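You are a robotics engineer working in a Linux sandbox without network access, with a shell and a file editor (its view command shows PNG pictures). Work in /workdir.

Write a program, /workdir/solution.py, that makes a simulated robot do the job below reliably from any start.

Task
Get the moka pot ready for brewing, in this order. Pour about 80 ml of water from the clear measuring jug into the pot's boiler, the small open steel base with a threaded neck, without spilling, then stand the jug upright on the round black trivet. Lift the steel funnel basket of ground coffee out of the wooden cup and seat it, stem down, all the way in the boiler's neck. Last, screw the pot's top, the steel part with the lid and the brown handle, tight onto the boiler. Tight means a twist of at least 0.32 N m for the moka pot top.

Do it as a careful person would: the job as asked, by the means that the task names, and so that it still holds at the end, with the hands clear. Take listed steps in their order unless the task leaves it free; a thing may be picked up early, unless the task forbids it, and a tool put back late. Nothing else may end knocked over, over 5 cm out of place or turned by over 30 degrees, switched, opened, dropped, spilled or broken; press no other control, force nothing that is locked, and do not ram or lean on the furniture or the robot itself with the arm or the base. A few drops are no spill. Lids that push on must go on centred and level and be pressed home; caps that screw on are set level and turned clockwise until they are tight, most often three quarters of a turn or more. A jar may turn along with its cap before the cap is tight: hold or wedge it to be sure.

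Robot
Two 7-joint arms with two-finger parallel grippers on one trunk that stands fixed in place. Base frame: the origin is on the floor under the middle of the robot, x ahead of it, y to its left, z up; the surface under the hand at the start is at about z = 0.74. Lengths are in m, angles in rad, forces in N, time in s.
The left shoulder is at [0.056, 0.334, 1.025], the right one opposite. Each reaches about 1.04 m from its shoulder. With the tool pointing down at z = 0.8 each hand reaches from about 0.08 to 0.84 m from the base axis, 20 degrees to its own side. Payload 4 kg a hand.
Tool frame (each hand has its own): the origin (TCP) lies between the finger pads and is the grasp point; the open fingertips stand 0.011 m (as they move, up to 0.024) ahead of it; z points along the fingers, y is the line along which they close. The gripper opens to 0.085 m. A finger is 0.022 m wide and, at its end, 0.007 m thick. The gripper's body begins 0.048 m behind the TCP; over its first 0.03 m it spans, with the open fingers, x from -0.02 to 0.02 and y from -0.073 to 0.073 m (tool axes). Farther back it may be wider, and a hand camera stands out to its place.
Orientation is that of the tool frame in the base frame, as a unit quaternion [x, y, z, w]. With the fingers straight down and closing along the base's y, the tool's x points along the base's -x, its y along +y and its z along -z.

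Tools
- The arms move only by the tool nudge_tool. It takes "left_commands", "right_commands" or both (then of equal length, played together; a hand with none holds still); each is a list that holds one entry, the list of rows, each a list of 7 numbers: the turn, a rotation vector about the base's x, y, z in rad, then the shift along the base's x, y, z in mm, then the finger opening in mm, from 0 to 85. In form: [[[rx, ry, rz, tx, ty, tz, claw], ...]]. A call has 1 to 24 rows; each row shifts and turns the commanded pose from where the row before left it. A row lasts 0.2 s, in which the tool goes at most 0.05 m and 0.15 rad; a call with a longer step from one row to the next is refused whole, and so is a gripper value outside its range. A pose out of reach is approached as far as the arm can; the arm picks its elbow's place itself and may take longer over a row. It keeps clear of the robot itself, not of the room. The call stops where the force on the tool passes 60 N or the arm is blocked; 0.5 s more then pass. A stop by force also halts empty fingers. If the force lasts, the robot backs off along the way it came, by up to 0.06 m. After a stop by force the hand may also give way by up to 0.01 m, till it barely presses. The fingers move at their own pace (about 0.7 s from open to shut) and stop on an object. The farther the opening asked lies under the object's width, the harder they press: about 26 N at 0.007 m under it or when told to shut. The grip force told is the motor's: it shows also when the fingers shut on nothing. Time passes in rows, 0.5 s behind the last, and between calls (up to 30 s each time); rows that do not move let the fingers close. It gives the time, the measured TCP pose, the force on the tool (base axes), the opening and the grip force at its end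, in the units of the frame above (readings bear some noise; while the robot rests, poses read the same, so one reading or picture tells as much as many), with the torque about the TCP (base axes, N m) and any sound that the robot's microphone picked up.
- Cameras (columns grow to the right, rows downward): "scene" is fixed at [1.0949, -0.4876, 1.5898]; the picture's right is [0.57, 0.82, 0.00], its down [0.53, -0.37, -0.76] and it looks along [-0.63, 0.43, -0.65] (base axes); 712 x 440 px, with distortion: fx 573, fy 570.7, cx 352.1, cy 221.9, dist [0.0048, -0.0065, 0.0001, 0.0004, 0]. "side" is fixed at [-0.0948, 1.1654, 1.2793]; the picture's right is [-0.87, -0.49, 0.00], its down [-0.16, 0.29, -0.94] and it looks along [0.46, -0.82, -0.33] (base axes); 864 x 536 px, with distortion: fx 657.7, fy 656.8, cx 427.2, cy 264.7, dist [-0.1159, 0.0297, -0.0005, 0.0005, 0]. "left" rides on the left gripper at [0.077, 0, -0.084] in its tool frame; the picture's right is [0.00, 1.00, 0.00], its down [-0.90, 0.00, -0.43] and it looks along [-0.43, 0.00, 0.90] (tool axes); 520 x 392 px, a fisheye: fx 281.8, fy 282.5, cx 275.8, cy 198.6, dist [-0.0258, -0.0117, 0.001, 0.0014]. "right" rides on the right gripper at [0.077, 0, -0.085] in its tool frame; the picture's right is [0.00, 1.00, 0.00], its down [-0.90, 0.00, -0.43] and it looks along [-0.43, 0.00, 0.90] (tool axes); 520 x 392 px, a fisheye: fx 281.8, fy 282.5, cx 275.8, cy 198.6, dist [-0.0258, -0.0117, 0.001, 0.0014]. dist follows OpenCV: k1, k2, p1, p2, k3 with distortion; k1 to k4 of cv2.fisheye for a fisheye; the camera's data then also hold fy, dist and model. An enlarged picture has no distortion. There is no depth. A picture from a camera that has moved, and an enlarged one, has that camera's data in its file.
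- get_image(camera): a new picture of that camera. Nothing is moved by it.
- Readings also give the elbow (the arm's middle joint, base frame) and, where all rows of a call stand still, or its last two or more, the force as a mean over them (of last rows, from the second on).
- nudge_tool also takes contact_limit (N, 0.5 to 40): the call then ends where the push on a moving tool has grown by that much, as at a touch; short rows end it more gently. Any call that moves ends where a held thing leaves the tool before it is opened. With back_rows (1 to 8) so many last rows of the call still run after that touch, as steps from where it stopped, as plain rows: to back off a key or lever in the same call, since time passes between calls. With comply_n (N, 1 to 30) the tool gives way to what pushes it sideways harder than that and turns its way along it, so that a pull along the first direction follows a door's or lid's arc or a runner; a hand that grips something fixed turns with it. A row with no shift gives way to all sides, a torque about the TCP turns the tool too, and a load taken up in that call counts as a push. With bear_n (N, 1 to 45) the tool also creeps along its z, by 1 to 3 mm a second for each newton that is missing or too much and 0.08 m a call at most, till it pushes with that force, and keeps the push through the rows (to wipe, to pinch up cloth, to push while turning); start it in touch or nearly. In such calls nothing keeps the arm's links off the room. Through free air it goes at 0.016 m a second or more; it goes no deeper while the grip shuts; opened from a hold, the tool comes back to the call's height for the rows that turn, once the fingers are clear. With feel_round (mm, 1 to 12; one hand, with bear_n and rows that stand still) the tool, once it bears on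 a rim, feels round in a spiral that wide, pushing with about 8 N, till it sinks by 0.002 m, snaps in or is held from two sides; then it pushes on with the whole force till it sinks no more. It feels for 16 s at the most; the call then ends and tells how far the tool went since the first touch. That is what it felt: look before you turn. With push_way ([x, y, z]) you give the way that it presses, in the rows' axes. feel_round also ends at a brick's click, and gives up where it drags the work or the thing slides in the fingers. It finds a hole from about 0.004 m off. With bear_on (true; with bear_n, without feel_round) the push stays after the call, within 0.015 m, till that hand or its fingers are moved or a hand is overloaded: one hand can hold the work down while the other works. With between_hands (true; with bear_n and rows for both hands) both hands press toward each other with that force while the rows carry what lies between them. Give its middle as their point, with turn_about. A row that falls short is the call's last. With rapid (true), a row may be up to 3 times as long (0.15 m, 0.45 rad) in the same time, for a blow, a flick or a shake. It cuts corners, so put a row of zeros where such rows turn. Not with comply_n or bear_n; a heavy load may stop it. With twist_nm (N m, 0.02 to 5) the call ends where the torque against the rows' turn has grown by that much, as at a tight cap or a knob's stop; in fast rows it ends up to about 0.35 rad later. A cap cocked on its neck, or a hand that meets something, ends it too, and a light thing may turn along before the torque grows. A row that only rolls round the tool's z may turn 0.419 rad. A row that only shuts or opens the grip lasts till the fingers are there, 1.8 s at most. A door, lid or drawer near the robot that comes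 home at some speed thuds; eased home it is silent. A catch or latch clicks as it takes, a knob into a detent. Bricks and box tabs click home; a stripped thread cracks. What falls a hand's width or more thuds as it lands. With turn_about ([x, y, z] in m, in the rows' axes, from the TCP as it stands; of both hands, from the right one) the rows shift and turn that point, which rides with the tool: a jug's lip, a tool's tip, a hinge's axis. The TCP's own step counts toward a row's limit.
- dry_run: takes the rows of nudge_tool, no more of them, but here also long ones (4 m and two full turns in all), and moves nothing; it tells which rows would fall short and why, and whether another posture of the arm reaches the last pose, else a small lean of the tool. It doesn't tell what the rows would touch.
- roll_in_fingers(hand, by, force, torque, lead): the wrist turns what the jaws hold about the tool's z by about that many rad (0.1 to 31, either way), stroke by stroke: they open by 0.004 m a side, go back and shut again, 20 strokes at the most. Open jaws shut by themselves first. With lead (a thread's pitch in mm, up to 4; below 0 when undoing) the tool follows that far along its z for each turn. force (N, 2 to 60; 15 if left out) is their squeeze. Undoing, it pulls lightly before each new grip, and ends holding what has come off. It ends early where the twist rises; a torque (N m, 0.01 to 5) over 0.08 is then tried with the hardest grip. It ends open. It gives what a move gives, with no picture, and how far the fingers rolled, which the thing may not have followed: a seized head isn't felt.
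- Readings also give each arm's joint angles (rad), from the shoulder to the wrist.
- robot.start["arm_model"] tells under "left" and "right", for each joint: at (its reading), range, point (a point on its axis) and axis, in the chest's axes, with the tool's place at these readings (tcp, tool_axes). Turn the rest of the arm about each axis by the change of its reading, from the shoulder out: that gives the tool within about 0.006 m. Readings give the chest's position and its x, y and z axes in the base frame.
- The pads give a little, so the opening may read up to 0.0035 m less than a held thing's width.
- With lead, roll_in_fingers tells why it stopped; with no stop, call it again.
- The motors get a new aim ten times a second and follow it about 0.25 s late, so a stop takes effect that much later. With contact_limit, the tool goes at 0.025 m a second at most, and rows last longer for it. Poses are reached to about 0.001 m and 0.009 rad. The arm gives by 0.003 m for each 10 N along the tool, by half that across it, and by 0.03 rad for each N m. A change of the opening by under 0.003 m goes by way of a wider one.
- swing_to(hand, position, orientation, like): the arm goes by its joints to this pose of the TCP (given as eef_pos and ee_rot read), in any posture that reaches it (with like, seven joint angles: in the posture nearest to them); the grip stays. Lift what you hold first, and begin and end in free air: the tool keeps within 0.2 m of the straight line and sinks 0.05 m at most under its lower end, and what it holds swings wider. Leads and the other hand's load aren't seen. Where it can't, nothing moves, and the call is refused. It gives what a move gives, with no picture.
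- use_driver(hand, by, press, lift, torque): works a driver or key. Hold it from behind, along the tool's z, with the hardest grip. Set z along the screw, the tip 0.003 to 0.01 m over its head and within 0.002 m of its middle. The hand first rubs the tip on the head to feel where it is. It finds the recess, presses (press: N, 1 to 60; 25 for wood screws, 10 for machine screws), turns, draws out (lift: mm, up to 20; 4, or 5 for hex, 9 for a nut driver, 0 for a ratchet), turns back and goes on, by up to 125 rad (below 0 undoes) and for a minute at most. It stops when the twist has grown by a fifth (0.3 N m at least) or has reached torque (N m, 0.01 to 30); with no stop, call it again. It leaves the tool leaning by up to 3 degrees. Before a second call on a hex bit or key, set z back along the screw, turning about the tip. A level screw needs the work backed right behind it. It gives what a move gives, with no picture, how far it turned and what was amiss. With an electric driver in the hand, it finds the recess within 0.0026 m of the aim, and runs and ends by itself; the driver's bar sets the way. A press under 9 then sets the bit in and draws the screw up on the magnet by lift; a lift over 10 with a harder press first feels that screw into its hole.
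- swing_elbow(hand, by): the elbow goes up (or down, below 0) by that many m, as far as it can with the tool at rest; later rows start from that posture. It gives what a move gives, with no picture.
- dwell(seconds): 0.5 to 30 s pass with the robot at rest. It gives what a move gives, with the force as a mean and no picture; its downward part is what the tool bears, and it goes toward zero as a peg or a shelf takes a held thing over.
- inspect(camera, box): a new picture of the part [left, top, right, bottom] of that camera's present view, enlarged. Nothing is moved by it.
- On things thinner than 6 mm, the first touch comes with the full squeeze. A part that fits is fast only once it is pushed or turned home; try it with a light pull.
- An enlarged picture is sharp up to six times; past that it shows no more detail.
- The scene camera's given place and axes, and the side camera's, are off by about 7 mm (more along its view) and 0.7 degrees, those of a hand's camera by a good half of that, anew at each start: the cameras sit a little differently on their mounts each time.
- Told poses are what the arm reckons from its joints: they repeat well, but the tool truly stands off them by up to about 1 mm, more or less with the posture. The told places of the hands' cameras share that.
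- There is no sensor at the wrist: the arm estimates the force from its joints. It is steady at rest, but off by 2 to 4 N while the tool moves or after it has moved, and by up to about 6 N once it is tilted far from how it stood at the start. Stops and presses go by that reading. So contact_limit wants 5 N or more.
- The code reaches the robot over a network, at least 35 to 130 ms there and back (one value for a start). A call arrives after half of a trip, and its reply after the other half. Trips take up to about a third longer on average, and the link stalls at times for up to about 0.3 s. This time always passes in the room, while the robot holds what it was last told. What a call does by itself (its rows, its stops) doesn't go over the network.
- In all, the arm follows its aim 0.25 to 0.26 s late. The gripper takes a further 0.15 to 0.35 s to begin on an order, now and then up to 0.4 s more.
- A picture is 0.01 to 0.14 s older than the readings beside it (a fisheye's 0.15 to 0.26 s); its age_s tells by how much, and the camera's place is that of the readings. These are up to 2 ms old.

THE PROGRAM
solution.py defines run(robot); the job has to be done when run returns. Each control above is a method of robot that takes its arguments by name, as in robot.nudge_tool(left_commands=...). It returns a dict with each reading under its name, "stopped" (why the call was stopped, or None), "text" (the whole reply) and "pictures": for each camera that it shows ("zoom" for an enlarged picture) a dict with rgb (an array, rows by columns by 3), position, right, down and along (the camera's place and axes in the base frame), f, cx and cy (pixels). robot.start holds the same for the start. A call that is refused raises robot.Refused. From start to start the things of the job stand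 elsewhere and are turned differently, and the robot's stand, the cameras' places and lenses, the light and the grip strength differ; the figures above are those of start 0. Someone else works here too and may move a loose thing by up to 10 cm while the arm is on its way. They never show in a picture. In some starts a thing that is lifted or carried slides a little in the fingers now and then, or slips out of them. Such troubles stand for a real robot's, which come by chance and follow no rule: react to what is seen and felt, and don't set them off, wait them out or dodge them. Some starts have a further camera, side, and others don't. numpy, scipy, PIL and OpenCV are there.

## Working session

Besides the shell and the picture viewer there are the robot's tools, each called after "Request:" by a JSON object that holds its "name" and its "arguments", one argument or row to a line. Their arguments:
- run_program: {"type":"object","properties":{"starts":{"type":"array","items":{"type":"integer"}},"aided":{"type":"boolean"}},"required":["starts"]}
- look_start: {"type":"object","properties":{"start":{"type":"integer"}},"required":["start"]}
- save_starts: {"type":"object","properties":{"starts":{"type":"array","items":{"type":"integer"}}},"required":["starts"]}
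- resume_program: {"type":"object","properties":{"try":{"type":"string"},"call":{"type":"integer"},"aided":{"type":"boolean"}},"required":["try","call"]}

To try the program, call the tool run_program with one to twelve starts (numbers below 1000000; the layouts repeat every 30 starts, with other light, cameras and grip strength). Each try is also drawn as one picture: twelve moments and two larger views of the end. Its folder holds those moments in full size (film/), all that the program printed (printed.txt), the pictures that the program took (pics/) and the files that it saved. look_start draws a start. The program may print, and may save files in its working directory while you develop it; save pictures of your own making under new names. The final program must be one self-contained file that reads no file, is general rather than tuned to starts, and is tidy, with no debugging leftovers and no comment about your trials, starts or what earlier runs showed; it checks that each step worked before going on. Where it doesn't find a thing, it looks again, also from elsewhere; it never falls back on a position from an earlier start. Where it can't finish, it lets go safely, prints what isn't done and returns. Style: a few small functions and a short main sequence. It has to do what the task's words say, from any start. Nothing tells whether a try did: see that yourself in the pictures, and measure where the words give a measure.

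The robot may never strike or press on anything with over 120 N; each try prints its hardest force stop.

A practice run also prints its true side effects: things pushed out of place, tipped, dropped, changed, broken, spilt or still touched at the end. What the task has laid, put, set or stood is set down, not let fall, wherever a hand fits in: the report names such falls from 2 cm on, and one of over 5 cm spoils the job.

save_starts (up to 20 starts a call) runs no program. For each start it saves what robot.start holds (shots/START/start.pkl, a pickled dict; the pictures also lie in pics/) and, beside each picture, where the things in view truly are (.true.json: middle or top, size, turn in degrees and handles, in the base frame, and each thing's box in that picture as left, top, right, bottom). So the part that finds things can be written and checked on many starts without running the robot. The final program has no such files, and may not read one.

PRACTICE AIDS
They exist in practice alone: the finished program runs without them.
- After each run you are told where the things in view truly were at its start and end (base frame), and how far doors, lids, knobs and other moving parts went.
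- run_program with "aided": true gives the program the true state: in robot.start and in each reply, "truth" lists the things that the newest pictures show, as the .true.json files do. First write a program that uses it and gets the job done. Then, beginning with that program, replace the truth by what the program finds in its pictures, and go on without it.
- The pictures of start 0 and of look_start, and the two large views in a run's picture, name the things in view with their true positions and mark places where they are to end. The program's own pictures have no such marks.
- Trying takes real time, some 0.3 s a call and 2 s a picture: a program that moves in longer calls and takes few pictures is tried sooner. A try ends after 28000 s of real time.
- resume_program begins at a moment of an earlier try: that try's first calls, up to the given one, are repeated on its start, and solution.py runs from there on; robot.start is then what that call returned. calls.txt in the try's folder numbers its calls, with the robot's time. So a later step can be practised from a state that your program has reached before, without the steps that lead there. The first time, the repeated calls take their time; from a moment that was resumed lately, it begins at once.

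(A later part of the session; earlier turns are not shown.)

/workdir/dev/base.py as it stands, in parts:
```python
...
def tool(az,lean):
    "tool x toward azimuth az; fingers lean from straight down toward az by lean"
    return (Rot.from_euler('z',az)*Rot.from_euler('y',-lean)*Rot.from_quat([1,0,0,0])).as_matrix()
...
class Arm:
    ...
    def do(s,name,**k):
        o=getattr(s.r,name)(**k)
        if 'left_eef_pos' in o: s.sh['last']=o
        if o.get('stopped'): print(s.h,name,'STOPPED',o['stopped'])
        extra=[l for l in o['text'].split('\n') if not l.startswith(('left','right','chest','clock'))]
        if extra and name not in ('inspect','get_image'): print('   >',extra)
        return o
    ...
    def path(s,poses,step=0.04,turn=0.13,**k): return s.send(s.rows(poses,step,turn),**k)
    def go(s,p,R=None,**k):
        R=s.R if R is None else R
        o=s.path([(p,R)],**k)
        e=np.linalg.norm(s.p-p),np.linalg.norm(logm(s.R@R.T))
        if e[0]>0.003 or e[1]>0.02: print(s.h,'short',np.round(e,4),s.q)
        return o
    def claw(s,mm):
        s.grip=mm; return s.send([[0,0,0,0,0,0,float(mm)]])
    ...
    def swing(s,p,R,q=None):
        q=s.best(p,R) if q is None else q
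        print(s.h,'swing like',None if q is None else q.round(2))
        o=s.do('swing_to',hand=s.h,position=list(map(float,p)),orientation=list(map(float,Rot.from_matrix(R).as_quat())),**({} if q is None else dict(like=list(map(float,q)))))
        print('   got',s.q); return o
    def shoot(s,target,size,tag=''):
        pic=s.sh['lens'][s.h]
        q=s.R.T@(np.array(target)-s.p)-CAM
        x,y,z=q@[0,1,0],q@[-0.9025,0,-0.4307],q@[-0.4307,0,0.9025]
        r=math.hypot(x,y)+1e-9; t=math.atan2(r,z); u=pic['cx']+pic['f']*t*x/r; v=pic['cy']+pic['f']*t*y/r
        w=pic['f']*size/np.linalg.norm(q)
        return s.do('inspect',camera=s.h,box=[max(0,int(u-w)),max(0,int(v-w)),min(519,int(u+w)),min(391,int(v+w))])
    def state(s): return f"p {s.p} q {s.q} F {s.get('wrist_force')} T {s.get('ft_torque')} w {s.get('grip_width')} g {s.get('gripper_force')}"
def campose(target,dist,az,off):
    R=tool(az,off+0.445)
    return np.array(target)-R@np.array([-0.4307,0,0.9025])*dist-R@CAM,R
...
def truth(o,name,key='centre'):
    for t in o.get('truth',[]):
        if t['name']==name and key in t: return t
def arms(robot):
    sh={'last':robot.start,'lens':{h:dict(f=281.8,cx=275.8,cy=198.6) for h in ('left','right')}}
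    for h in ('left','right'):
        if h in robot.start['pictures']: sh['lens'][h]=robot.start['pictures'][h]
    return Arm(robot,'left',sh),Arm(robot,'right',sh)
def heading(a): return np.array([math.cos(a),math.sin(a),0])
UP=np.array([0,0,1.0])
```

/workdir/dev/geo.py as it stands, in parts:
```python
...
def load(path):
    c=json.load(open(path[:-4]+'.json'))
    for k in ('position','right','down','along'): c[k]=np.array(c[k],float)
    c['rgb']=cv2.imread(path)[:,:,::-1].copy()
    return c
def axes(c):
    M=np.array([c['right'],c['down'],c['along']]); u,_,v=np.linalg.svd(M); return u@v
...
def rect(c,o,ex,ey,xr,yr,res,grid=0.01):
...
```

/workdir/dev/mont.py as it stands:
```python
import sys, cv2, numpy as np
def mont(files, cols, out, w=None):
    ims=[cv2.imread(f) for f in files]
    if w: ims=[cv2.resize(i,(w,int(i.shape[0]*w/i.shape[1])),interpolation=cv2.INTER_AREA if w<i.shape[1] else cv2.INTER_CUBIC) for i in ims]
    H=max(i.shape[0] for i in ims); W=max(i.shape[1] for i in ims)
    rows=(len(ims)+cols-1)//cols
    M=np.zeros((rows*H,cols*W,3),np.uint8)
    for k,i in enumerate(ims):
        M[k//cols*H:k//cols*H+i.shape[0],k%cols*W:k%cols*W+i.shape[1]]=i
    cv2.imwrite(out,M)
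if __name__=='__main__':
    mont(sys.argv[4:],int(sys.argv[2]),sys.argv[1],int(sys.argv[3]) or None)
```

Request:
{"name": "run_program", "arguments": {
  "starts": [3],
  "aided": true
}}

```text
start 3: the program ran to its end; ended at 108 s after 55 calls; force stops 2, the hardest at 78 N; side effects: none; picture: runs/006_start3/film.png
truly, at the start (base frame, m): measuring jug middle [0.355, -0.287, 0.812], turned -89.0 degrees; moka boiler middle [0.393, 0.151, 0.771], turned -171.0 degrees; trivet top [0.296, 0.363, 0.754], turned -95.0 degrees; coffee funnel basket middle [0.742, 0.154, 0.8], turned -33.0 degrees; moka boiler neck top [0.396, 0.152, 0.746], turned -45.0 degrees; moka pot lid middle [0.53, -0.1, 0.836], turned to -0.0 degrees (shut 0.0, open 112.0); moka pot top middle [0.53, -0.081, 0.787], turned -90.0 degrees; jar lid middle [0.731, 0.258, 0.863], turned 8.0 degrees; steel measuring spoon middle [0.537, -0.282, 0.743], turned 75.0 degrees; trivet middle [0.296, 0.363, 0.747], turned -95.0 degrees; coffee bean jar middle [0.731, 0.258, 0.805], turned 8.0 degrees; tall tumbler middle [0.71, -0.26, 0.798], turned -90.0 degrees; wooden grounds cup middle [0.737, 0.151, 0.778], turned -70.0 degrees; espresso cup middle [0.68, -0.37, 0.768], turned -120.0 degrees; teaspoon middle [0.595, -0.39, 0.747], turned -80.0 degrees
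truly, at the end (base frame, m): measuring jug middle [0.346, -0.42, 0.812], turned -101.0 degrees; moka boiler middle [0.393, 0.151, 0.771], turned -171.0 degrees; trivet top [0.296, 0.363, 0.754], turned -95.0 degrees; coffee funnel basket middle [0.742, 0.154, 0.8], turned -33.0 degrees; moka boiler neck top [0.396, 0.152, 0.746], turned -45.0 degrees; frother switch middle [0.525, -0.51, 0.769], slid to 0.0 (shut 0.0, open 0.008); battery milk frother middle [0.525, -0.499, 0.753], turned -90.0 degrees; frother whisk middle [0.525, -0.63, 0.753], turned to -0.0 degrees (shut 0.0, open 360.0); teaspoon middle [0.595, -0.39, 0.747], turned -80.0 degrees; steel measuring spoon middle [0.537, -0.282, 0.743], turned 75.0 degrees; jar lid middle [0.731, 0.258, 0.863], turned 8.0 degrees; espresso cup middle [0.68, -0.37, 0.768], turned -120.0 degrees; trivet middle [0.296, 0.363, 0.747], turned -95.0 degrees; coffee bean jar middle [0.731, 0.258, 0.805], turned 8.0 degrees; steel milk jug middle [0.71, -0.5, 0.795], turned -130.0 degrees; moka pot lid middle [0.53, -0.1, 0.836], turned to -0.0 degrees (shut 0.0, open 112.0)
truly, parts that move: moka pot lid turns from 0 (shut) to 112 (open) degrees: -0 at the start, -0 to -0 on the way, -0 at the end; frother switch slides from 0 (shut) to 8 (open) mm: 0 at the start, 0 to 0 on the way, 0 at the end; frother whisk turns from 0 (shut) to 360 (open) degrees: -0 at the start, -0 to -0 on the way, -0 at the end
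l; the commanded pose is now the measured one
   > ['stopped in row 6 (right hand): the held thing left the tool; the commanded pose is now the measured one']
{'name': 'measuring jug', 'centre': [0.35, -0.37, 0.812], 'size': [0.173, 0.12, 0.145], 'yaw': -98.0, 'tilt': 0, 'foot_top_z': [0.74, 0.885], 'handles': [[0.339, -0.45, 0.82]]}
{'name': 'measuring jug', 'centre': [0.35, -0.37, 0.812], 'size': [0.173, 0.12, 0.145], 'yaw': -98.0, 'tilt': 0, 'foot_top_z': [0.74, 0.885], 'handles': [[0.339, -0.45, 0.82]]}
right nudge_tool STOPPED stopped in row 6 (right hand): the force on the tool passed its limit at 78 N (the readings are from after the stop); the commanded pose is now the measured one
   > ['stops so far: 1, the hardest at 78 N', 'stopped in row 6 (right hand): the force on the tool passed its limit at 78 N (the readings are from after the stop); the commanded pose is now the measured one']
right short [0.0378 0.0183] [-1.257  0.595 -0.55   1.97  -0.314  1.098  2.379]
   > ['stops so far: 1, the hardest at 78 N']
   > ['stops so far: 1, the hardest at 78 N']
   > ['stops so far: 1, the hardest at 78 N']
   > ['stops so far: 1, the hardest at 78 N']
   > ['stops so far: 1, the hardest at 78 N']
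10 p [ 0.3397 -0.4418  0.8596] q [-9.220e-01  3.800e-01 -4.680e-01  2.185e+00  2.000e-03  6.700e-01
  1.915e+00] F [0.2 0.4 0.5] T [-0.16  0.02  0.2 ] w 0.0221 g 28.4
   > ['stops so far: 1, the hardest at 78 N']
   > ['stops so far: 1, the hardest at 78 N']
{'name': 'measuring jug', 'centre': [0.345, -0.403, 0.826], 'size': [0.173, 0.12, 0.145], 'yaw': -98.0, 'tilt': 14, 'foot_top_z': [0.734, 0.917], 'handles': [[0.335, -0.478, 0.852]]}
   > ['stops so far: 1, the hardest at 78 N']
   > ['stops so far: 1, the hardest at 78 N']
{'name': 'measuring jug', 'centre': [0.347, -0.42, 0.831], 'size': [0.173, 0.12, 0.145], 'yaw': -98.0, 'tilt': 23, 'foot_top_z': [0.73, 0.932], 'handles': [[0.337, -0.491, 0.869]]}
right nudge_tool STOPPED stopped in row 4 (right hand): the force on the tool passed its limit at 65 N (the readings are from after the stop); the commanded pose is now the measured one
   > ['stops so far: 2, the hardest at 78 N', 'stopped in row 4 (right hand): the force on the tool passed its limit at 65 N (the readings are from after the stop); the commanded pose is now the measured one']
right short [0.0663 0.023 ] [-0.965  0.243 -0.483  2.063 -0.04   0.908  1.946]
   > ['stops so far: 2, the hardest at 78 N']
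   > ['stops so far: 2, the hardest at 78 N']
```

```bash
cd /workdir; D=$(ls -d runs/* | tail -1); python3 dev/mont.py dev/m1.png 4 460 $(ls $D/pics/*zoom.png)
```

```text
(no output)
```

View /workdir/dev/m1.png

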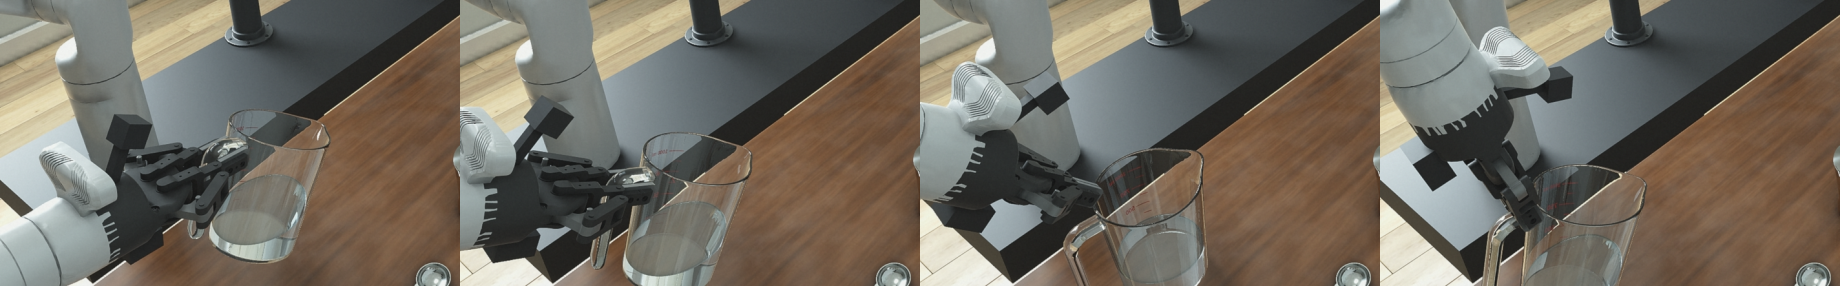

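```bash
cd /workdir; grep -v "stops so far" runs/006_start3/printed.txt | cut -c1-200 | head -20
```

```text
right swing like [-1.27  0.97 -0.58  1.67 -0.46  1.66  2.45]
   got [-1.271  0.972 -0.588  1.669 -0.461  1.651  2.449]
80 p [ 0.3563 -0.36    0.8703] q [-1.206  1.183 -0.56   1.796 -0.407  1.347  2.573] F [-2.2  0.1  3.2] T [-0.33 -0.06 -0.25] w 0.0221 g 28.3
{'name': 'measuring jug', 'centre': [0.355, -0.321, 0.855], 'size': [0.173, 0.12, 0.145], 'yaw': -89.0, 'tilt': 28, 'foot_top_z': [0.749, 0.96], 'handles': [[0.356, -0.388, 0.899]]}
{'name': 'measuring jug', 'centre': [0.356, -0.322, 0.855], 'size': [0.173, 0.12, 0.145], 'yaw': -89.0, 'tilt': 29, 'foot_top_z': [0.75, 0.961], 'handles': [[0.357, -0.389, 0.9]]}
right short [0.0308 0.0805] [-1.227  1.175 -0.576  1.787 -0.428  1.433  2.588]
60 p [ 0.3425 -0.4205  0.867 ] q [-1.306  0.913 -0.522  1.888 -0.36   1.19   2.524] F [-0.6  0.8  2.2] T [-0.18 -0.19  0.06] w 0.0216 g 28.4
{'name': 'measuring jug', 'centre': [0.349, -0.38, 0.854], 'size': [0.173, 0.12, 0.145], 'yaw': -98.0, 'tilt': 26, 'foot_top_z': [0.75, 0.957], 'handles': [[0.34, -0.448, 0.896]]}
{'name': 'measuring jug', 'centre': [0.348, -0.38, 0.853], 'size': [0.173, 0.12, 0.145], 'yaw': -97.0, 'tilt': 27, 'foot_top_z': [0.75, 0.957], 'handles': [[0.34, -0.448, 0.896]]}
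40 p [ 0.3412 -0.4263  0.8666] q [-1.223  0.665 -0.524  2.014 -0.298  0.986  2.4  ] F [0.4 0.  0.9] T [-0.01 -0.11  0.12] w 0.0216 g 28.5
right nudge_tool STOPPED stopped in row 6 (right hand): the held thing left the tool; the commanded pose is now the measured one
   > ['stopped in row 6 (right hand): the held thing left the tool; the commanded pose is now the measured one']
{'name': 'measuring jug', 'centre': [0.35, -0.37, 0.812], 'size': [0.173, 0.12, 0.145], 'yaw': -98.0, 'tilt': 0, 'foot_top_z': [0.74, 0.885], 'handles': [[0.339, -0.45, 0.82]]}
{'name': 'measuring jug', 'centre': [0.35, -0.37, 0.812], 'size': [0.173, 0.12, 0.145], 'yaw': -98.0, 'tilt': 0, 'foot_top_z': [0.74, 0.885], 'handles': [[0.339, -0.45, 0.82]]}
right nudge_tool STOPPED stopped in row 6 (right hand): the force on the tool passed its limit at 78 N (the readings are from after the stop); the commanded pose is now the measured one
right short [0.0378 0.0183] [-1.257  0.595 -0.55   1.97  -0.314  1.098  2.379]
10 p [ 0.3397 -0.4418  0.8596] q [-9.220e-01  3.800e-01 -4.680e-01  2.185e+00  2.000e-03  6.700e-01
  1.915e+00] F [0.2 0.4 0.5] T [-0.16  0.02  0.2 ] w 0.0221 g 28.4
{'name': 'measuring jug', 'centre': [0.345, -0.403, 0.826], 'size': [0.173, 0.12, 0.145], 'yaw': -98.0, 'tilt': 14, 'foot_top_z': [0.734, 0.917], 'handles': [[0.335, -0.478, 0.852]]}
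{'name': 'measuring jug', 'centre': [0.347, -0.42, 0.831], 'size': [0.173, 0.12, 0.145], 'yaw': -98.0, 'tilt': 23, 'foot_top_z': [0.73, 0.932], 'handles': [[0.337, -0.491, 0.869]]}
```

```bash
cd /workdir; sed -i "s/if not l.startswith(('left','right','chest','clock'))/if not l.startswith(('left','right','chest','clock','stops so','stopped'))/" dev/base.py; cat dev/base.py > solution.py; cat >> solution.py <<'E'
def run(robot):
    L,R=arms(robot)
    R.swing(np.array([0.5,-0.1,1.05]),tool(math.pi/2,0))
    T=np.array([0.5,-0.1,1.10])
    L.swing(*campose(T,0.4,-math.pi/2,math.radians(80)))
    for w in (85,55,28,11):
        R.claw(w); R.do('dwell',seconds=0.5); L.shoot(T,0.11); print(w,R.p,Rot.from_matrix(R.R).as_quat().round(4))
    R.go(R.p,tool(0,0)); R.do('dwell',seconds=0.5); L.shoot(T+[0,0,0.04],0.15); print(w,R.p,Rot.from_matrix(R.R).as_quat().round(4))
    L.go(L.p+[0,0.2,0])
    j=truth(robot.start,'measuring jug'); az=math.radians(j['yaw'])+math.pi
    J=np.array([*j['centre'][:2],0.74])+0.0145*heading(az)
    d=az+math.pi/2
    G=tool(d,math.radians(65)); P=J-0.095*heading(az)+0.098*UP-0.006*G[:,2]
    R.claw(34)
    R.swing(P-0.06*G[:,2]+0.12*UP,G)
    R.go(P-0.06*G[:,2],G); R.do('get_image',camera='right')
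    R.go(P,G,step=0.015,contact_limit=10); o=R.do('get_image',camera='right'); print(truth(o,'measuring jug'))
    R.claw(0); print(R.state())
    o=R.do('get_image',camera='right'); print(truth(o,'measuring jug'))
    R.go(P+0.04*UP,G,step=0.01); print(R.state())
    o=R.do('inspect',camera='scene',box=[40,200,300,440]); print(truth(o,'measuring jug'))
    R.path([(P+0.06*UP+[0.04,0,0],G),(P+0.09*UP,G),(P+0.06*UP,G)],step=0.045)
    R.do('dwell',seconds=10)
    o=R.do('inspect',camera='side',box=[420,140,600,300]); print(truth(o,'measuring jug')); print(R.state())
E
```

```text
(no output)
```

Request:
{"name": "run_program", "arguments": {
  "starts": [0],
  "aided": true
}}

```text
start 0: the program crashed; ended at 5 s after 2 calls; force stops 0; side effects: none; picture: runs/007_start0/film.png
truly, at the start (base frame, m): measuring jug middle [0.476, -0.356, 0.812], turned -166.0 degrees; moka boiler middle [0.452, 0.239, 0.771], turned 167.0 degrees; trivet top [0.507, 0.438, 0.754], turned 145.0 degrees; coffee funnel basket middle [0.842, 0.104, 0.8], turned -33.0 degrees; moka boiler neck top [0.455, 0.238, 0.746], turned -66.0 degrees; moka pot lid middle [0.63, -0.15, 0.836], turned to -0.0 degrees (shut 0.0, open 112.0); moka pot top middle [0.63, -0.131, 0.787], turned -90.0 degrees; trivet middle [0.507, 0.438, 0.747], turned 145.0 degrees; steel measuring spoon middle [0.637, -0.333, 0.743], turned 75.0 degrees; jar lid middle [0.831, 0.208, 0.863], turned 8.0 degrees
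truly, at the end (base frame, m): measuring jug middle [0.476, -0.356, 0.812], turned -166.0 degrees; moka boiler middle [0.452, 0.239, 0.771], turned 167.0 degrees; trivet top [0.507, 0.438, 0.754], turned 145.0 degrees; coffee funnel basket middle [0.842, 0.104, 0.8], turned -33.0 degrees; moka boiler neck top [0.455, 0.238, 0.746], turned -66.0 degrees; moka pot lid middle [0.63, -0.15, 0.836], turned to -0.0 degrees (shut 0.0, open 112.0); moka pot top middle [0.63, -0.131, 0.787], turned -90.0 degrees; trivet middle [0.507, 0.438, 0.747], turned 145.0 degrees; steel measuring spoon middle [0.637, -0.333, 0.743], turned 75.0 degrees; jar lid middle [0.831, 0.208, 0.863], turned 8.0 degrees
truly, parts that move: moka pot lid turns from 0 (shut) to 112 (open) degrees: -0 at the start, -0 to -0 on the way, -0 at the end
right swing like [ 0.51  0.45  0.05  1.25 -0.02  1.43  1.11]
   got [ 0.496  0.454  0.028  1.255 -0.01   1.433  1.101]
left swing like [-0.77  0.98 -0.68  1.77 -1.15  1.52  2.47]
Traceback (most recent call last):
  File "solution.py", line 120, in run
    L.swing(*campose(T,0.4,-math.pi/2,math.radians(80)))
    ~~~~~~~^^^^^^^^^^^^^^^^^^^^^^^^^^^^^^^^^^^^^^^^^^^^^
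  File "solution.py", line 90, in swing
    o=s.do('swing_to',hand=s.h,position=list(map(float,p)),orientation=list(map(float,Rot.from_matrix(R).as_quat())),**({} if q is None else dict(like=list(map(float,q)))))
  File "solution.py", line 45, in do
    o=getattr(s.r,name)(**k)
Refused: it found no way there; nothing moved
```

```bash
cd /workdir; python3 - <<'E'
s=open('solution.py').read()
s=s.replace("R.swing(np.array([0.5,-0.1,1.05]),tool(math.pi/2,0))","R.go(np.array([0.5,-0.15,1.0]),tool(math.pi/2,0))")
s=s.replace("T=np.array([0.5,-0.1,1.10])","T=np.array([0.5,-0.15,1.05])")
s=s.replace("L.swing(*campose(T,0.4,-math.pi/2,math.radians(80)))","L.go(np.array([0.5,0.2,1.05]),tool(-math.pi/2,0)); L.go(*campose(T,0.42,-math.pi/2,math.radians(85)))")
open('solution.py','w').write(s)
E
```

```text
(no output)
```

Request:
{"name": "run_program", "arguments": {
  "starts": [0],
  "aided": true
}}

```text
start 0: the program ran to its end; ended at 55 s after 32 calls; force stops 0; side effects: water jug is still touched; picture: runs/008_start0/film.png
truly, at the start (base frame, m): measuring jug middle [0.476, -0.356, 0.812], turned -166.0 degrees; moka boiler middle [0.452, 0.239, 0.771], turned 167.0 degrees; trivet top [0.507, 0.438, 0.754], turned 145.0 degrees; coffee funnel basket middle [0.842, 0.104, 0.8], turned -33.0 degrees; moka boiler neck top [0.455, 0.238, 0.746], turned -66.0 degrees; moka pot lid middle [0.63, -0.15, 0.836], turned to -0.0 degrees (shut 0.0, open 112.0); moka pot top middle [0.63, -0.131, 0.787], turned -90.0 degrees; trivet middle [0.507, 0.438, 0.747], turned 145.0 degrees; steel measuring spoon middle [0.637, -0.333, 0.743], turned 75.0 degrees; jar lid middle [0.831, 0.208, 0.863], turned 8.0 degrees
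truly, at the end (base frame, m): measuring jug middle [0.474, -0.35, 0.868], turned -168.0 degrees; moka boiler middle [0.452, 0.239, 0.771], turned 167.0 degrees; trivet top [0.507, 0.438, 0.754], turned 145.0 degrees; coffee funnel basket middle [0.842, 0.104, 0.8], turned -33.0 degrees; moka boiler neck top [0.455, 0.238, 0.746], turned -66.0 degrees; steel measuring spoon middle [0.637, -0.333, 0.743], turned 75.0 degrees; trivet middle [0.507, 0.438, 0.747], turned 145.0 degrees; battery milk frother middle [0.625, -0.549, 0.753], turned -90.0 degrees; frother switch middle [0.625, -0.56, 0.769], slid to 0.0 (shut 0.0, open 0.008); moka pot lid middle [0.63, -0.15, 0.836], turned to -0.0 degrees (shut 0.0, open 112.0); teaspoon middle [0.695, -0.44, 0.747], turned -80.0 degrees; moka pot top middle [0.63, -0.131, 0.787], turned -90.0 degrees; jar lid middle [0.831, 0.208, 0.863], turned 8.0 degrees; espresso cup middle [0.78, -0.42, 0.768], turned -120.0 degrees; tall tumbler middle [0.81, -0.31, 0.798], turned -90.0 degrees; coffee bean jar middle [0.831, 0.208, 0.805], turned 8.0 degrees
truly, parts that move: moka pot lid turns from 0 (shut) to 112 (open) degrees: -0 at the start, -0 to -0 on the way, -0 at the end; frother switch slides from 0 (shut) to 8 (open) mm: 0 at the start, 0 to 0 on the way, 0 at the end; frother whisk turns from 0 (shut) to 360 (open) degrees: -0 at the start, -0 to -0 on the way, -0 at the end
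85 [ 0.4998 -0.1497  1.0005] [0.7061 0.7081 0.001  0.001 ]
55 [ 0.4998 -0.1497  1.0005] [0.7061 0.7081 0.001  0.001 ]
28 [ 0.4998 -0.1497  1.0005] [0.7061 0.7081 0.001  0.001 ]
11 [ 0.4998 -0.1497  1.0004] [0.7061 0.7081 0.001  0.001 ]
11 [ 0.4997 -0.1499  0.9998] [ 1.    -0.003  0.001 -0.001]
right swing like [-1.04  0.93 -0.59  1.36 -0.33  1.77  2.33]
   got [-1.038  0.927 -0.593  1.367 -0.326  1.772  2.33 ]
{'name': 'measuring jug', 'centre': [0.477, -0.35, 0.812], 'size': [0.173, 0.12, 0.145], 'yaw': -168.0, 'tilt': 0, 'foot_top_z': [0.74, 0.885], 'handles': [[0.398, -0.367, 0.82]]}
p [ 0.4001 -0.382   0.8416] q [-1.007  1.129 -0.569  1.569 -0.246  1.403  2.471] F [-1.9  2.4  0.6] T [ 0.   -0.65 -0.64] w 0.0104 g 25.6
{'name': 'measuring jug', 'centre': [0.475, -0.351, 0.813], 'size': [0.173, 0.12, 0.145], 'yaw': -168.0, 'tilt': 0, 'foot_top_z': [0.74, 0.885], 'handles': [[0.397, -0.367, 0.82]]}
right short [0.0011 0.0257] [-0.991  1.045 -0.567  1.573 -0.278  1.47   2.414]
p [ 0.3985 -0.38    0.8801] q [-0.991  1.045 -0.567  1.573 -0.278  1.47   2.414] F [-3.1  1.7 -6.2] T [-0.04  0.1  -0.64] w 0.01 g 26.2
{'name': 'measuring jug', 'centre': [0.472, -0.349, 0.845], 'size': [0.173, 0.12, 0.145], 'yaw': -168.0, 'tilt': 4, 'foot_top_z': [0.766, 0.924], 'handles': [[0.394, -0.366, 0.858]]}
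{'name': 'measuring jug', 'centre': [0.474, -0.35, 0.868], 'size': [0.173, 0.12, 0.145], 'yaw': -168.0, 'tilt': 3, 'foot_top_z': [0.791, 0.944], 'handles': [[0.396, -0.366, 0.879]]}
p [ 0.3998 -0.3812  0.9007] q [-1.018  1.016 -0.597  1.576 -0.291  1.489  2.414] F [-3.3  2.2 -5.5] T [-0.09  0.1  -0.58] w 0.01 g 25.7
```

```bash
cd /workdir; D=$(ls -d runs/* | tail -1); ls $D/pics/*.png | xargs -n1 basename | tr '\n' ' '; cat > dev/t1.py <<'E'
import sys,glob; sys.path.insert(0,'dev')
from geo import *
Z=sorted(glob.glob(sys.argv[1]+'/pics/*zoom.png'))
ims=[rect(load(z),[0.5,-0.15,1.0],[1,0,0],[0,0,1],(-0.1,0.1),(-0.04,0.16),0.2/600) for z in Z[:4]]
ims.append(rect(load(Z[4]),[0.5,-0.15,1.0],[1,0,0],[0,0,1],(-0.14,0.14),(-0.04,0.24),0.28/600,0.02))
ims.append(cv2.imread(Z[-1]))
ims=[cv2.resize(i,(600,600)) for i in ims]
cv2.imwrite('dev/m1.png',np.vstack([np.hstack(ims[:3]),np.hstack(ims[3:])]))
E
python3 dev/t1.py $D
```

```text
000_left.png 000_right.png 000_scene.png 000_side.png 008_zoom.png 011_zoom.png 014_zoom.png 018_zoom.png 022_zoom.png 028_right.png 030_right.png 033_right.png 035_zoom.png 039_zoom.png 
```

View /workdir/dev/m1.png

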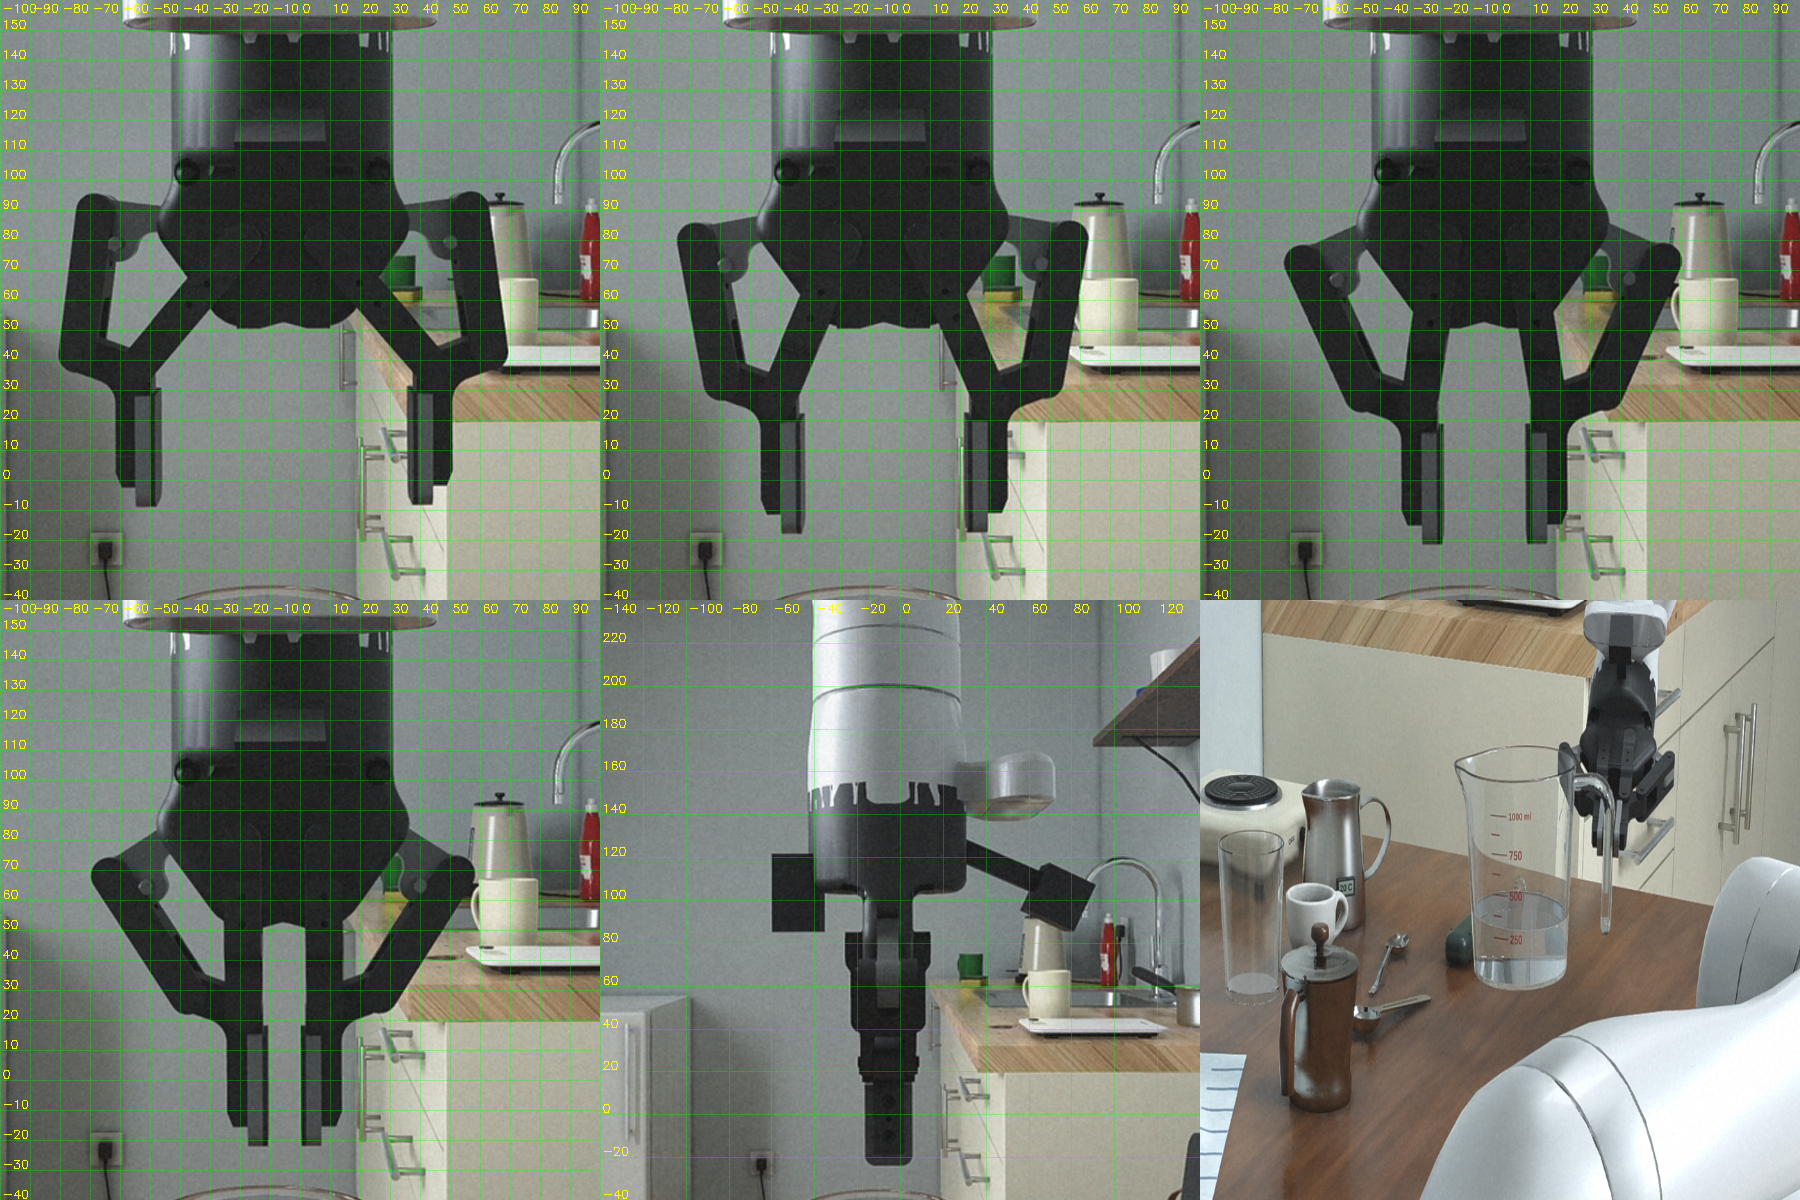

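```bash
cd /workdir; cat > dev/truths.py <<'E'
import json,glob,numpy as np
def layout(s):
    T={}
    for k in (s%30,s%30+30):
        for f in glob.glob(f'/workdir/shots/{k}/pics/*.true.json'):
            for t in json.load(open(f))['things']:
                if 'centre' in t or t['name']=='moka boiler neck': T[t['name']]=t
    return T
E
cat > dev/t2.py <<'E'
import sys; sys.path.insert(0,'dev')
from kin import *; from geo import *; from truths import layout
c=load('start0/pics/000_scene.png')
for uv in [(253,177),(65,235),(100,302),(443,158),(578,147),(140,250)]:
    d=np.array([(uv[0]-c['cx'])/c['f'],(uv[1]-c['cy'])/c['fy'],1])@axes(c); print(uv,(c['position']+d*(0.741-c['position'][2])/d[2]).round(3))
UP=np.array([0,0,1.])
def hd(a): return np.array([math.cos(a),math.sin(a),0])
def posture(side,p,R):
    S=np.array([0.06,0.33*side,1.025]); W=p-0.31*R[:,2]; v=W-S; D=np.linalg.norm(v)
    if not 0.26<D<0.72: return None
    az=math.atan2(v[1],v[0]); el=math.asin(v[2]/D)+math.acos((0.421**2+D*D-0.314**2)/(2*0.421*D))
    E=S+0.421*(hd(az)*math.cos(el)+UP*math.sin(el)); f=(W-E)/0.314; n0=hd(az+math.pi/2)
    n=np.cross(f,R[:,2]); q6=math.atan2(np.linalg.norm(n),f@R[:,2]); n/=np.linalg.norm(n)
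    q5=math.atan2(np.cross(n0,n)@f,n0@n); y=-R[:,1]; q7=math.atan2(np.cross(n,y)@R[:,2],n@y)
    return np.array([-side*az,math.pi/2-el,D,side*q5,q6,side*q7])
print(posture(-1,np.array([0.4001,-0.382,0.8416]),tool(math.radians(104),math.radians(65))))
for s in range(30):
    T=layout(s); B=np.array([*T['moka boiler neck']['top'][:2],0.803]); top=np.array(T['moka pot top']['centre'])-[0,0.019,0]
    out=[]
    for sg in (1,-1):
        ok=[]
        for d in range(-180,180,15):
            az=math.radians(d)-sg*math.pi/2; good=True; qs=[]
            for th,back,high in [(0,0.03,0.15),(40,0.02,0.06),(80,0.012,0.02)]:
                Q=Rot.from_rotvec(hd(az+math.pi/2)*math.radians(th)).as_matrix()
                p=B-back*hd(az)+high*UP+Q@(-0.1675*hd(az)-0.05*UP); R=Q@tool(math.radians(d),math.radians(65))
                q=posture(-1,p,R)
                if q is None or q[4]>1.95 or p[0]<0.17 and abs(p[1])<0.15: good=False; break
                qs.append(q)
            if not good: continue
            cl=min(np.linalg.norm((B-k*hd(az)-t)[:2])-r for k in (0.03,0.08,0.13) for t,r in ((top,0.045),(top+[0,0.07,0],0.01)))-0.06
            if cl<0.01: continue
            q7=np.unwrap([q[5] for q in qs])
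            ok.append(str(d)+('' if np.abs(q7).max()<2.9 else '*'))
        out.append(' '.join(ok))
    print(s,B[:2],'| s+:',out[0],'| s-:',out[1])
E
python3 dev/t2.py
```

```text
(253, 177) [-0.015 -0.029  0.741]
(65, 235) [-0.053 -0.475  0.741]
(100, 302) [ 0.192 -0.469  0.741]
(443, 158) [0.191 0.423 0.741]
(578, 147) [0.358 0.759 0.741]
(140, 250) [ 0.089 -0.354  0.741]
[-0.67197711  1.02847335  0.52405783 -0.58441899  1.57614618  2.82448281]
0 [0.455 0.238] | s+: 15* 30* 45* 60* 75* 90* 105 120 | s-: 0 15* 30* 45* 60* 75* 90*
1 [ 0.352 -0.206] | s+: -60* -45* 105* 120* | s-: -75* -60* 120* 135* 150*
2 [0.536 0.125] | s+: 0* 15* 30* 45* 60* 75* 90* 105 | s-: -15 0* 15* 30* 45* 60* 75* 90*
3 [0.396 0.152] | s+: 0* 15* 30* 45* 60* 75* 105* 120* | s-: -15 0* 45* 60* 75* 90* 105*
4 [0.318 0.076] | s+: -15* 0* 15* 135* | s-: -15* 105* 120* 135*
5 [0.425 0.004] | s+: -30* -15* 0* 120* | s-: -30* 75* 90* 105* 120*
6 [ 0.38  -0.088] | s+: -60* -45* -30* -15* 120* | s-: -45* 120* 135*
7 [ 0.313 -0.031] | s+: -60* -45* -30* -15* 0* 135* | s-: -30* 105* 120* 135* 150*
8 [ 0.308 -0.032] | s+: -60* -45* -30* -15* 0* 135* | s-: -30* 105* 120* 135* 150*
9 [ 0.356 -0.008] | s+: -45* -30* -15* 0* 120* | s-: -30* 90* 105* 120* 135*
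10 [ 0.272 -0.081] | s+: -75* -60* -45* -30* -15* 135* | s-: -45* 120* 135* 150* 165*
11 [0.319 0.105] | s+: -15* 0* 15* 30* 135* | s-: -15* 90* 105* 120* 135*
12 [0.367 0.095] | s+: -15* 0* 15* 30* 120* | s-: -15* 90* 105* 120*
13 [0.397 0.044] | s+: -30* -15* 0* 15* 120* | s-: 90* 105* 120*
14 [0.393 0.107] | s+: -15* 0* 15* 30* 45* 60* 120* | s-: -15* 45* 60* 75* 90* 105* 120*
15 [ 0.378 -0.079] | s+: -60* -45* -30* -15* 120* | s-: -45* 90* 105* 120* 135*
16 [0.541 0.062] | s+: -15* 0* 15* 30* 45* 60* 75* 90* 105 | s-: -30 -15* 0* 60* 75* 90*
17 [ 0.436 -0.107] | s+: -60* -45* -30* -15* 105* | s-: -45* 120*
18 [ 0.305 -0.15 ] | s+: -90* -75* -60* -45* -30* 120* 135* | s-: -60* 105* 120* 135* 150* 165*
19 [ 0.411 -0.056] | s+: -45* -30* -15* 120* | s-: 90* 105* 120*
20 [ 0.414 -0.015] | s+: -45* -30* -15* 0* 120* | s-: -30* 105* 120*
21 [ 0.366 -0.065] | s+: -60* -45* -30* -15* 120* | s-: -45* 90* 105* 120* 135*
22 [0.348 0.196] | s+: 15* 30* 45* 60* 75* 90* 120* | s-: 0* 15* 45* 60* 75* 90* 105* 120*
23 [0.396 0.039] | s+: -30* -15* 0* 15* 120* | s-: -30* 90* 105* 120*
24 [0.44  0.156] | s+: 0* 15* 30* 45* 60* 75* 90* 105* 120 | s-: -15 0* 15* 30* 45* 60* 75* 90* 105*
25 [ 0.437 -0.11 ] | s+: -60* -45* -30* -15* 105* | s-: -45* 120*
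26 [0.299 0.104] | s+: -15* 0* 15* 30* | s-: -15* 105* 120* 135*
27 [ 0.382 -0.105] | s+: -45* -30* -15* 120* | s-: -45* 135*
28 [0.418 0.183] | s+: 0* 15* 30* 45* 60* 75* 90* 105* 120 | s-: -15 0* 15* 30* 45* 60* 75* 90* 105*
29 [0.37  0.196] | s+: 15* 30* 45* 60* 75* 90* 105* 120* | s-: 0* 15* 30* 45* 60* 75* 90* 105*
```

```bash
cd /workdir; cat >> dev/base.py <<'E'
def wrap(a): return (a+math.pi)%(2*math.pi)-math.pi
def rot(v): return Rot.from_rotvec(v).as_matrix()
def split(R):
    z=R[:,2]; c=np.cross(-UP,z); s=np.linalg.norm(c)
    tilt=c*(math.atan2(s,-z[2])/s if s>1e-9 else 0); x=rot(-tilt)@R[:,0]
    return tilt, math.atan2(x[1],x[0])
def plane(arm,p,R):
    v=p-0.31*R[:,2]-np.array([0.06,0.33 if arm.h=='left' else -0.33,1.025]); return math.atan2(v[1],v[0])
def sweep(arm,p,R,n=8):
    (t0,a0),(t1,a1)=split(arm.R),split(R); p=np.array(p)
    sg=1 if arm.h=='right' else -1
    c0=plane(arm,arm.p,arm.R)+sg*arm.q[6]; a0=c0+wrap(a0-c0)
    c1=plane(arm,p,R); a1=c1+wrap(a1-c1)
    return [(arm.p+(p-arm.p)*u, rot(t0+(t1-t0)*u)@tool(a0+(a1-a0)*u,0)) for u in np.arange(1,n+1)/n]
def fly(arm,p,R,**k):
    o=arm.path(sweep(arm,p,R),**k); arm.go(p,R); return o
E
cat dev/base.py > solution.py; cat >> solution.py <<'E'
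def run(robot):
    L,R=arms(robot)
    L.go(np.array([0.35,0.55,1.1]))
    f=truth(robot.start,'coffee funnel basket'); F=np.array(f['centre'])+[0.005,0.003,0.027]
    B=np.array([*truth(robot.start,'moka boiler neck','top')['top'][:2],0.803])
    T=np.array(truth(robot.start,'moka pot lid')['centre']); T[2]=0.83
    az=math.radians(42); G=tool(az,math.radians(45))
    off=np.array([-0.005,0,0.0155])
    P=F-G@off
    R.claw(66)
    fly(R,P+0.08*UP-0.03*heading(az),G); R.shoot(F,0.06); R.do('get_image',camera='right')
    R.go(P+0.02*UP,G); R.go(P,G,step=0.005,contact_limit=8); R.shoot(F,0.05); print(R.state())
    R.claw(0); o=R.shoot(F,0.05); print(R.state(),truth(o,'coffee funnel basket'))
    R.go(P+0.08*UP,G,step=0.015); o=R.shoot(F+0.08*UP,0.05); print(R.state(),truth(o,'coffee funnel basket'))
    G2=tool(math.radians(75),math.radians(57))
    R.path(sweep(R,B+0.08*UP-G2@off,G2),step=0.025,turn=0.08); R.go(B+0.08*UP-G2@off,G2)
    o=R.shoot(B+0.08*UP,0.05); print(R.state(),truth(o,'coffee funnel basket'))
    fly(L,*campose(B+0.04*UP,0.3,math.radians(-105),math.radians(65)))
    L.shoot(B+0.05*UP,0.08)
    R.go(B+0.03*UP-G2@off,G2,step=0.01); L.shoot(B+0.02*UP,0.06)
    R.go(B-G2@off,G2,step=0.003,contact_limit=6); o=L.shoot(B+0.02*UP,0.06); print(R.state(),truth(o,'coffee funnel basket'),R.p+R.R@off)
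    R.claw(66); R.go(R.p+0.06*UP); o=L.shoot(B,0.05); print(truth(o,'coffee funnel basket'),truth(o,'moka boiler'))
    R.claw(85)
    G=tool(math.radians(90),0)
    R.go(R.p+0.06*UP)
    fly(R,T+0.08*UP,G); R.go(T+0.03*UP,G)
    R.go(T-0.008*UP,G,step=0.005,contact_limit=8); print(R.state()); R.do('get_image',camera='right')
    R.claw(0); print(R.state())
    R.go(T+0.09*UP,G,step=0.015); o=R.do('get_image',camera='right'); print(R.state(),truth(o,'moka pot top'),truth(o,'moka pot lid'))
    G=tool(math.radians(170),0)
    R.path(sweep(R,B+0.11*UP,G),step=0.025,turn=0.1); R.go(B+0.11*UP,G)
    o=L.shoot(B+0.05*UP,0.1); print(R.state(),truth(o,'moka pot top'),truth(o,'moka pot lid'))
E
```

```text
(no output)
```

Request:
{"name": "run_program", "arguments": {
  "starts": [3],
  "aided": true
}}

```text
start 3: the program ran to its end; ended at 49 s after 39 calls; force stops 0; side effects: moka top is still touched; picture: runs/009_start3/film.png
truly, at the start (base frame, m): measuring jug middle [0.355, -0.287, 0.812], turned -89.0 degrees; moka boiler middle [0.393, 0.151, 0.771], turned -171.0 degrees; trivet top [0.296, 0.363, 0.754], turned -95.0 degrees; coffee funnel basket middle [0.742, 0.154, 0.8], turned -33.0 degrees; moka boiler neck top [0.396, 0.152, 0.746], turned -45.0 degrees; moka pot lid middle [0.53, -0.1, 0.836], turned to -0.0 degrees (shut 0.0, open 112.0); moka pot top middle [0.53, -0.081, 0.787], turned -90.0 degrees; jar lid middle [0.731, 0.258, 0.863], turned 8.0 degrees; steel measuring spoon middle [0.537, -0.282, 0.743], turned 75.0 degrees; trivet middle [0.296, 0.363, 0.747], turned -95.0 degrees; coffee bean jar middle [0.731, 0.258, 0.805], turned 8.0 degrees; tall tumbler middle [0.71, -0.26, 0.798], turned -90.0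 degrees; wooden grounds cup middle [0.737, 0.151, 0.778], turned -70.0 degrees; espresso cup middle [0.68, -0.37, 0.768], turned -120.0 degrees; teaspoon middle [0.595, -0.39, 0.747], turned -80.0 degrees
truly, at the end (base frame, m): measuring jug middle [0.355, -0.287, 0.812], turned -89.0 degrees; moka boiler middle [0.392, 0.152, 0.771], turned -172.0 degrees; trivet top [0.296, 0.363, 0.754], turned -95.0 degrees; coffee funnel basket middle [0.396, 0.153, 0.775], turned 0.0 degrees; moka boiler neck top [0.396, 0.153, 0.746], turned -45.0 degrees; moka pot lid middle [0.395, 0.152, 0.926], turned to -0.0 degrees (shut 0.0, open 112.0); moka pot top middle [0.376, 0.155, 0.877], turned -10.0 degrees; trivet middle [0.296, 0.363, 0.747], turned -95.0 degrees; jar lid middle [0.731, 0.258, 0.863], turned 8.0 degrees; coffee bean jar middle [0.731, 0.258, 0.805], turned 8.0 degrees; wooden grounds cup middle [0.737, 0.151, 0.779], turned -70.0 degrees; striped tea towel middle [0.784, 0.129, 0.741], its own corners [[0.493, 0.196, 0.741], [0.64, -0.131, 0.741], [1.084, 0.071, 0.741], [0.8, 0.252, 0.741]], 92% lying open; coffee mill head middle [0.864, 0.283, 0.784], turned 130.0 degrees
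truly, parts that move: moka pot lid turns from 0 (shut) to 112 (open) degrees: -0 at the start, -0 to -0 on the way, -0 at the end; mill crank turns from 0 (shut) to 360 (open) degrees: -0 at the start, -0 to -0 on the way, -0 at the end
0.88], 'size': [0.055, 0.055, 0.058], 'yaw': -33.0, 'tilt': 12, 'foot_top_z': [0.843, 0.916]}
p [0.3931 0.1426 0.896 ] q [ 0.066  0.892 -0.927  2.169  0.012 -0.464  0.824] F [0.1 0.  0.6] T [-0.07  0.11  0.1 ] w 0.0548 g 28.5 {'name': 'coffee funnel basket', 'centre': [0.395, 0.153, 0.856], 'size': [0.055, 0.055, 0.058], 'yaw': 1.0, 'tilt': 4, 'foot_top_z': [0.825, 0.887]}
right nudge_tool STOPPED stopped in row 7 (right hand): the force on the tool changed by as much as was asked; the commanded pose now lies on the row's line, as far along as the tool got
right short [0.0193 0.0038] [ 0.117  1.054 -0.841  2.178  0.094 -0.611  0.866]
p [0.3932 0.1425 0.8349] q [ 0.117  1.054 -0.841  2.178  0.094 -0.611  0.866] F [0.3 0.2 3.1] T [-0.45 -0.03 -0.04] w 0.0548 g 29.0 {'name': 'coffee funnel basket', 'centre': [0.395, 0.154, 0.795], 'size': [0.055, 0.055, 0.058], 'yaw': 1.0, 'tilt': 4, 'foot_top_z': [0.763, 0.826]} [0.3959021  0.15244628 0.82228968]
{'name': 'coffee funnel basket', 'centre': [0.396, 0.153, 0.775], 'size': [0.055, 0.055, 0.058], 'yaw': 0.0, 'tilt': 0, 'foot_top_z': [0.746, 0.804]} {'name': 'moka boiler', 'centre': [0.392, 0.152, 0.771], 'size': [0.08, 0.073, 0.063], 'yaw': -172.0, 'tilt': 0, 'foot_top_z': [0.74, 0.803]}
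p [ 0.5293 -0.1013  0.8226] q [ 0.192  0.791 -0.442  1.531  0.396  0.908  0.803] F [ 0.6 -2.1  0. ] T [0.15 0.23 0.09] w 0.0852 g 0.1
p [ 0.5296 -0.1014  0.8231] q [ 0.192  0.789 -0.443  1.531  0.396  0.908  0.803] F [ 1.3 -1.8  2.4] T [0.31 0.38 0.05] w 0.0808 g 29.1
p [ 0.5299 -0.0998  0.9193] q [ 0.173  0.67  -0.492  1.408  0.33   1.147  0.862] F [ 0.6 -0.3 -2.3] T [-0.07  0.2   0.05] w 0.0808 g 28.5 {'name': 'moka pot top', 'centre': [0.53, -0.08, 0.883], 'size': [0.12, 0.081, 0.094], 'yaw': -90.0, 'tilt': 0, 'foot_top_z': [0.836, 0.931]} {'name': 'moka pot lid', 'centre': [0.53, -0.099, 0.932], 'handles': [[0.53, -0.099, 0.948]], 'moves': 'turns', 'axis': [-1.0, 0.0, 0.0], 'pivot': [0.53, -0.057, 0.928], 'now': -0.0, 'shut_open': [0.0, 112.0]}
p [0.3968 0.1517 0.913 ] q [ 0.616  0.887 -0.771  1.138  0.588  1.321  1.641] F [ 0.1 -0.8 -2.1] T [-0.17  0.08 -0.11] w 0.0808 g 28.3 {'name': 'moka pot top', 'centre': [0.377, 0.155, 0.877], 'size': [0.12, 0.081, 0.094], 'yaw': -10.0, 'tilt': 0, 'foot_top_z': [0.83, 0.925]} {'name': 'moka pot lid', 'centre': [0.395, 0.152, 0.926], 'handles': [[0.395, 0.152, 0.942]], 'moves': 'turns', 'axis': [-0.17, -0.99, 0.0], 'pivot': [0.354, 0.159, 0.922], 'now': -0.0, 'shut_open': [0.0, 112.0]}
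```

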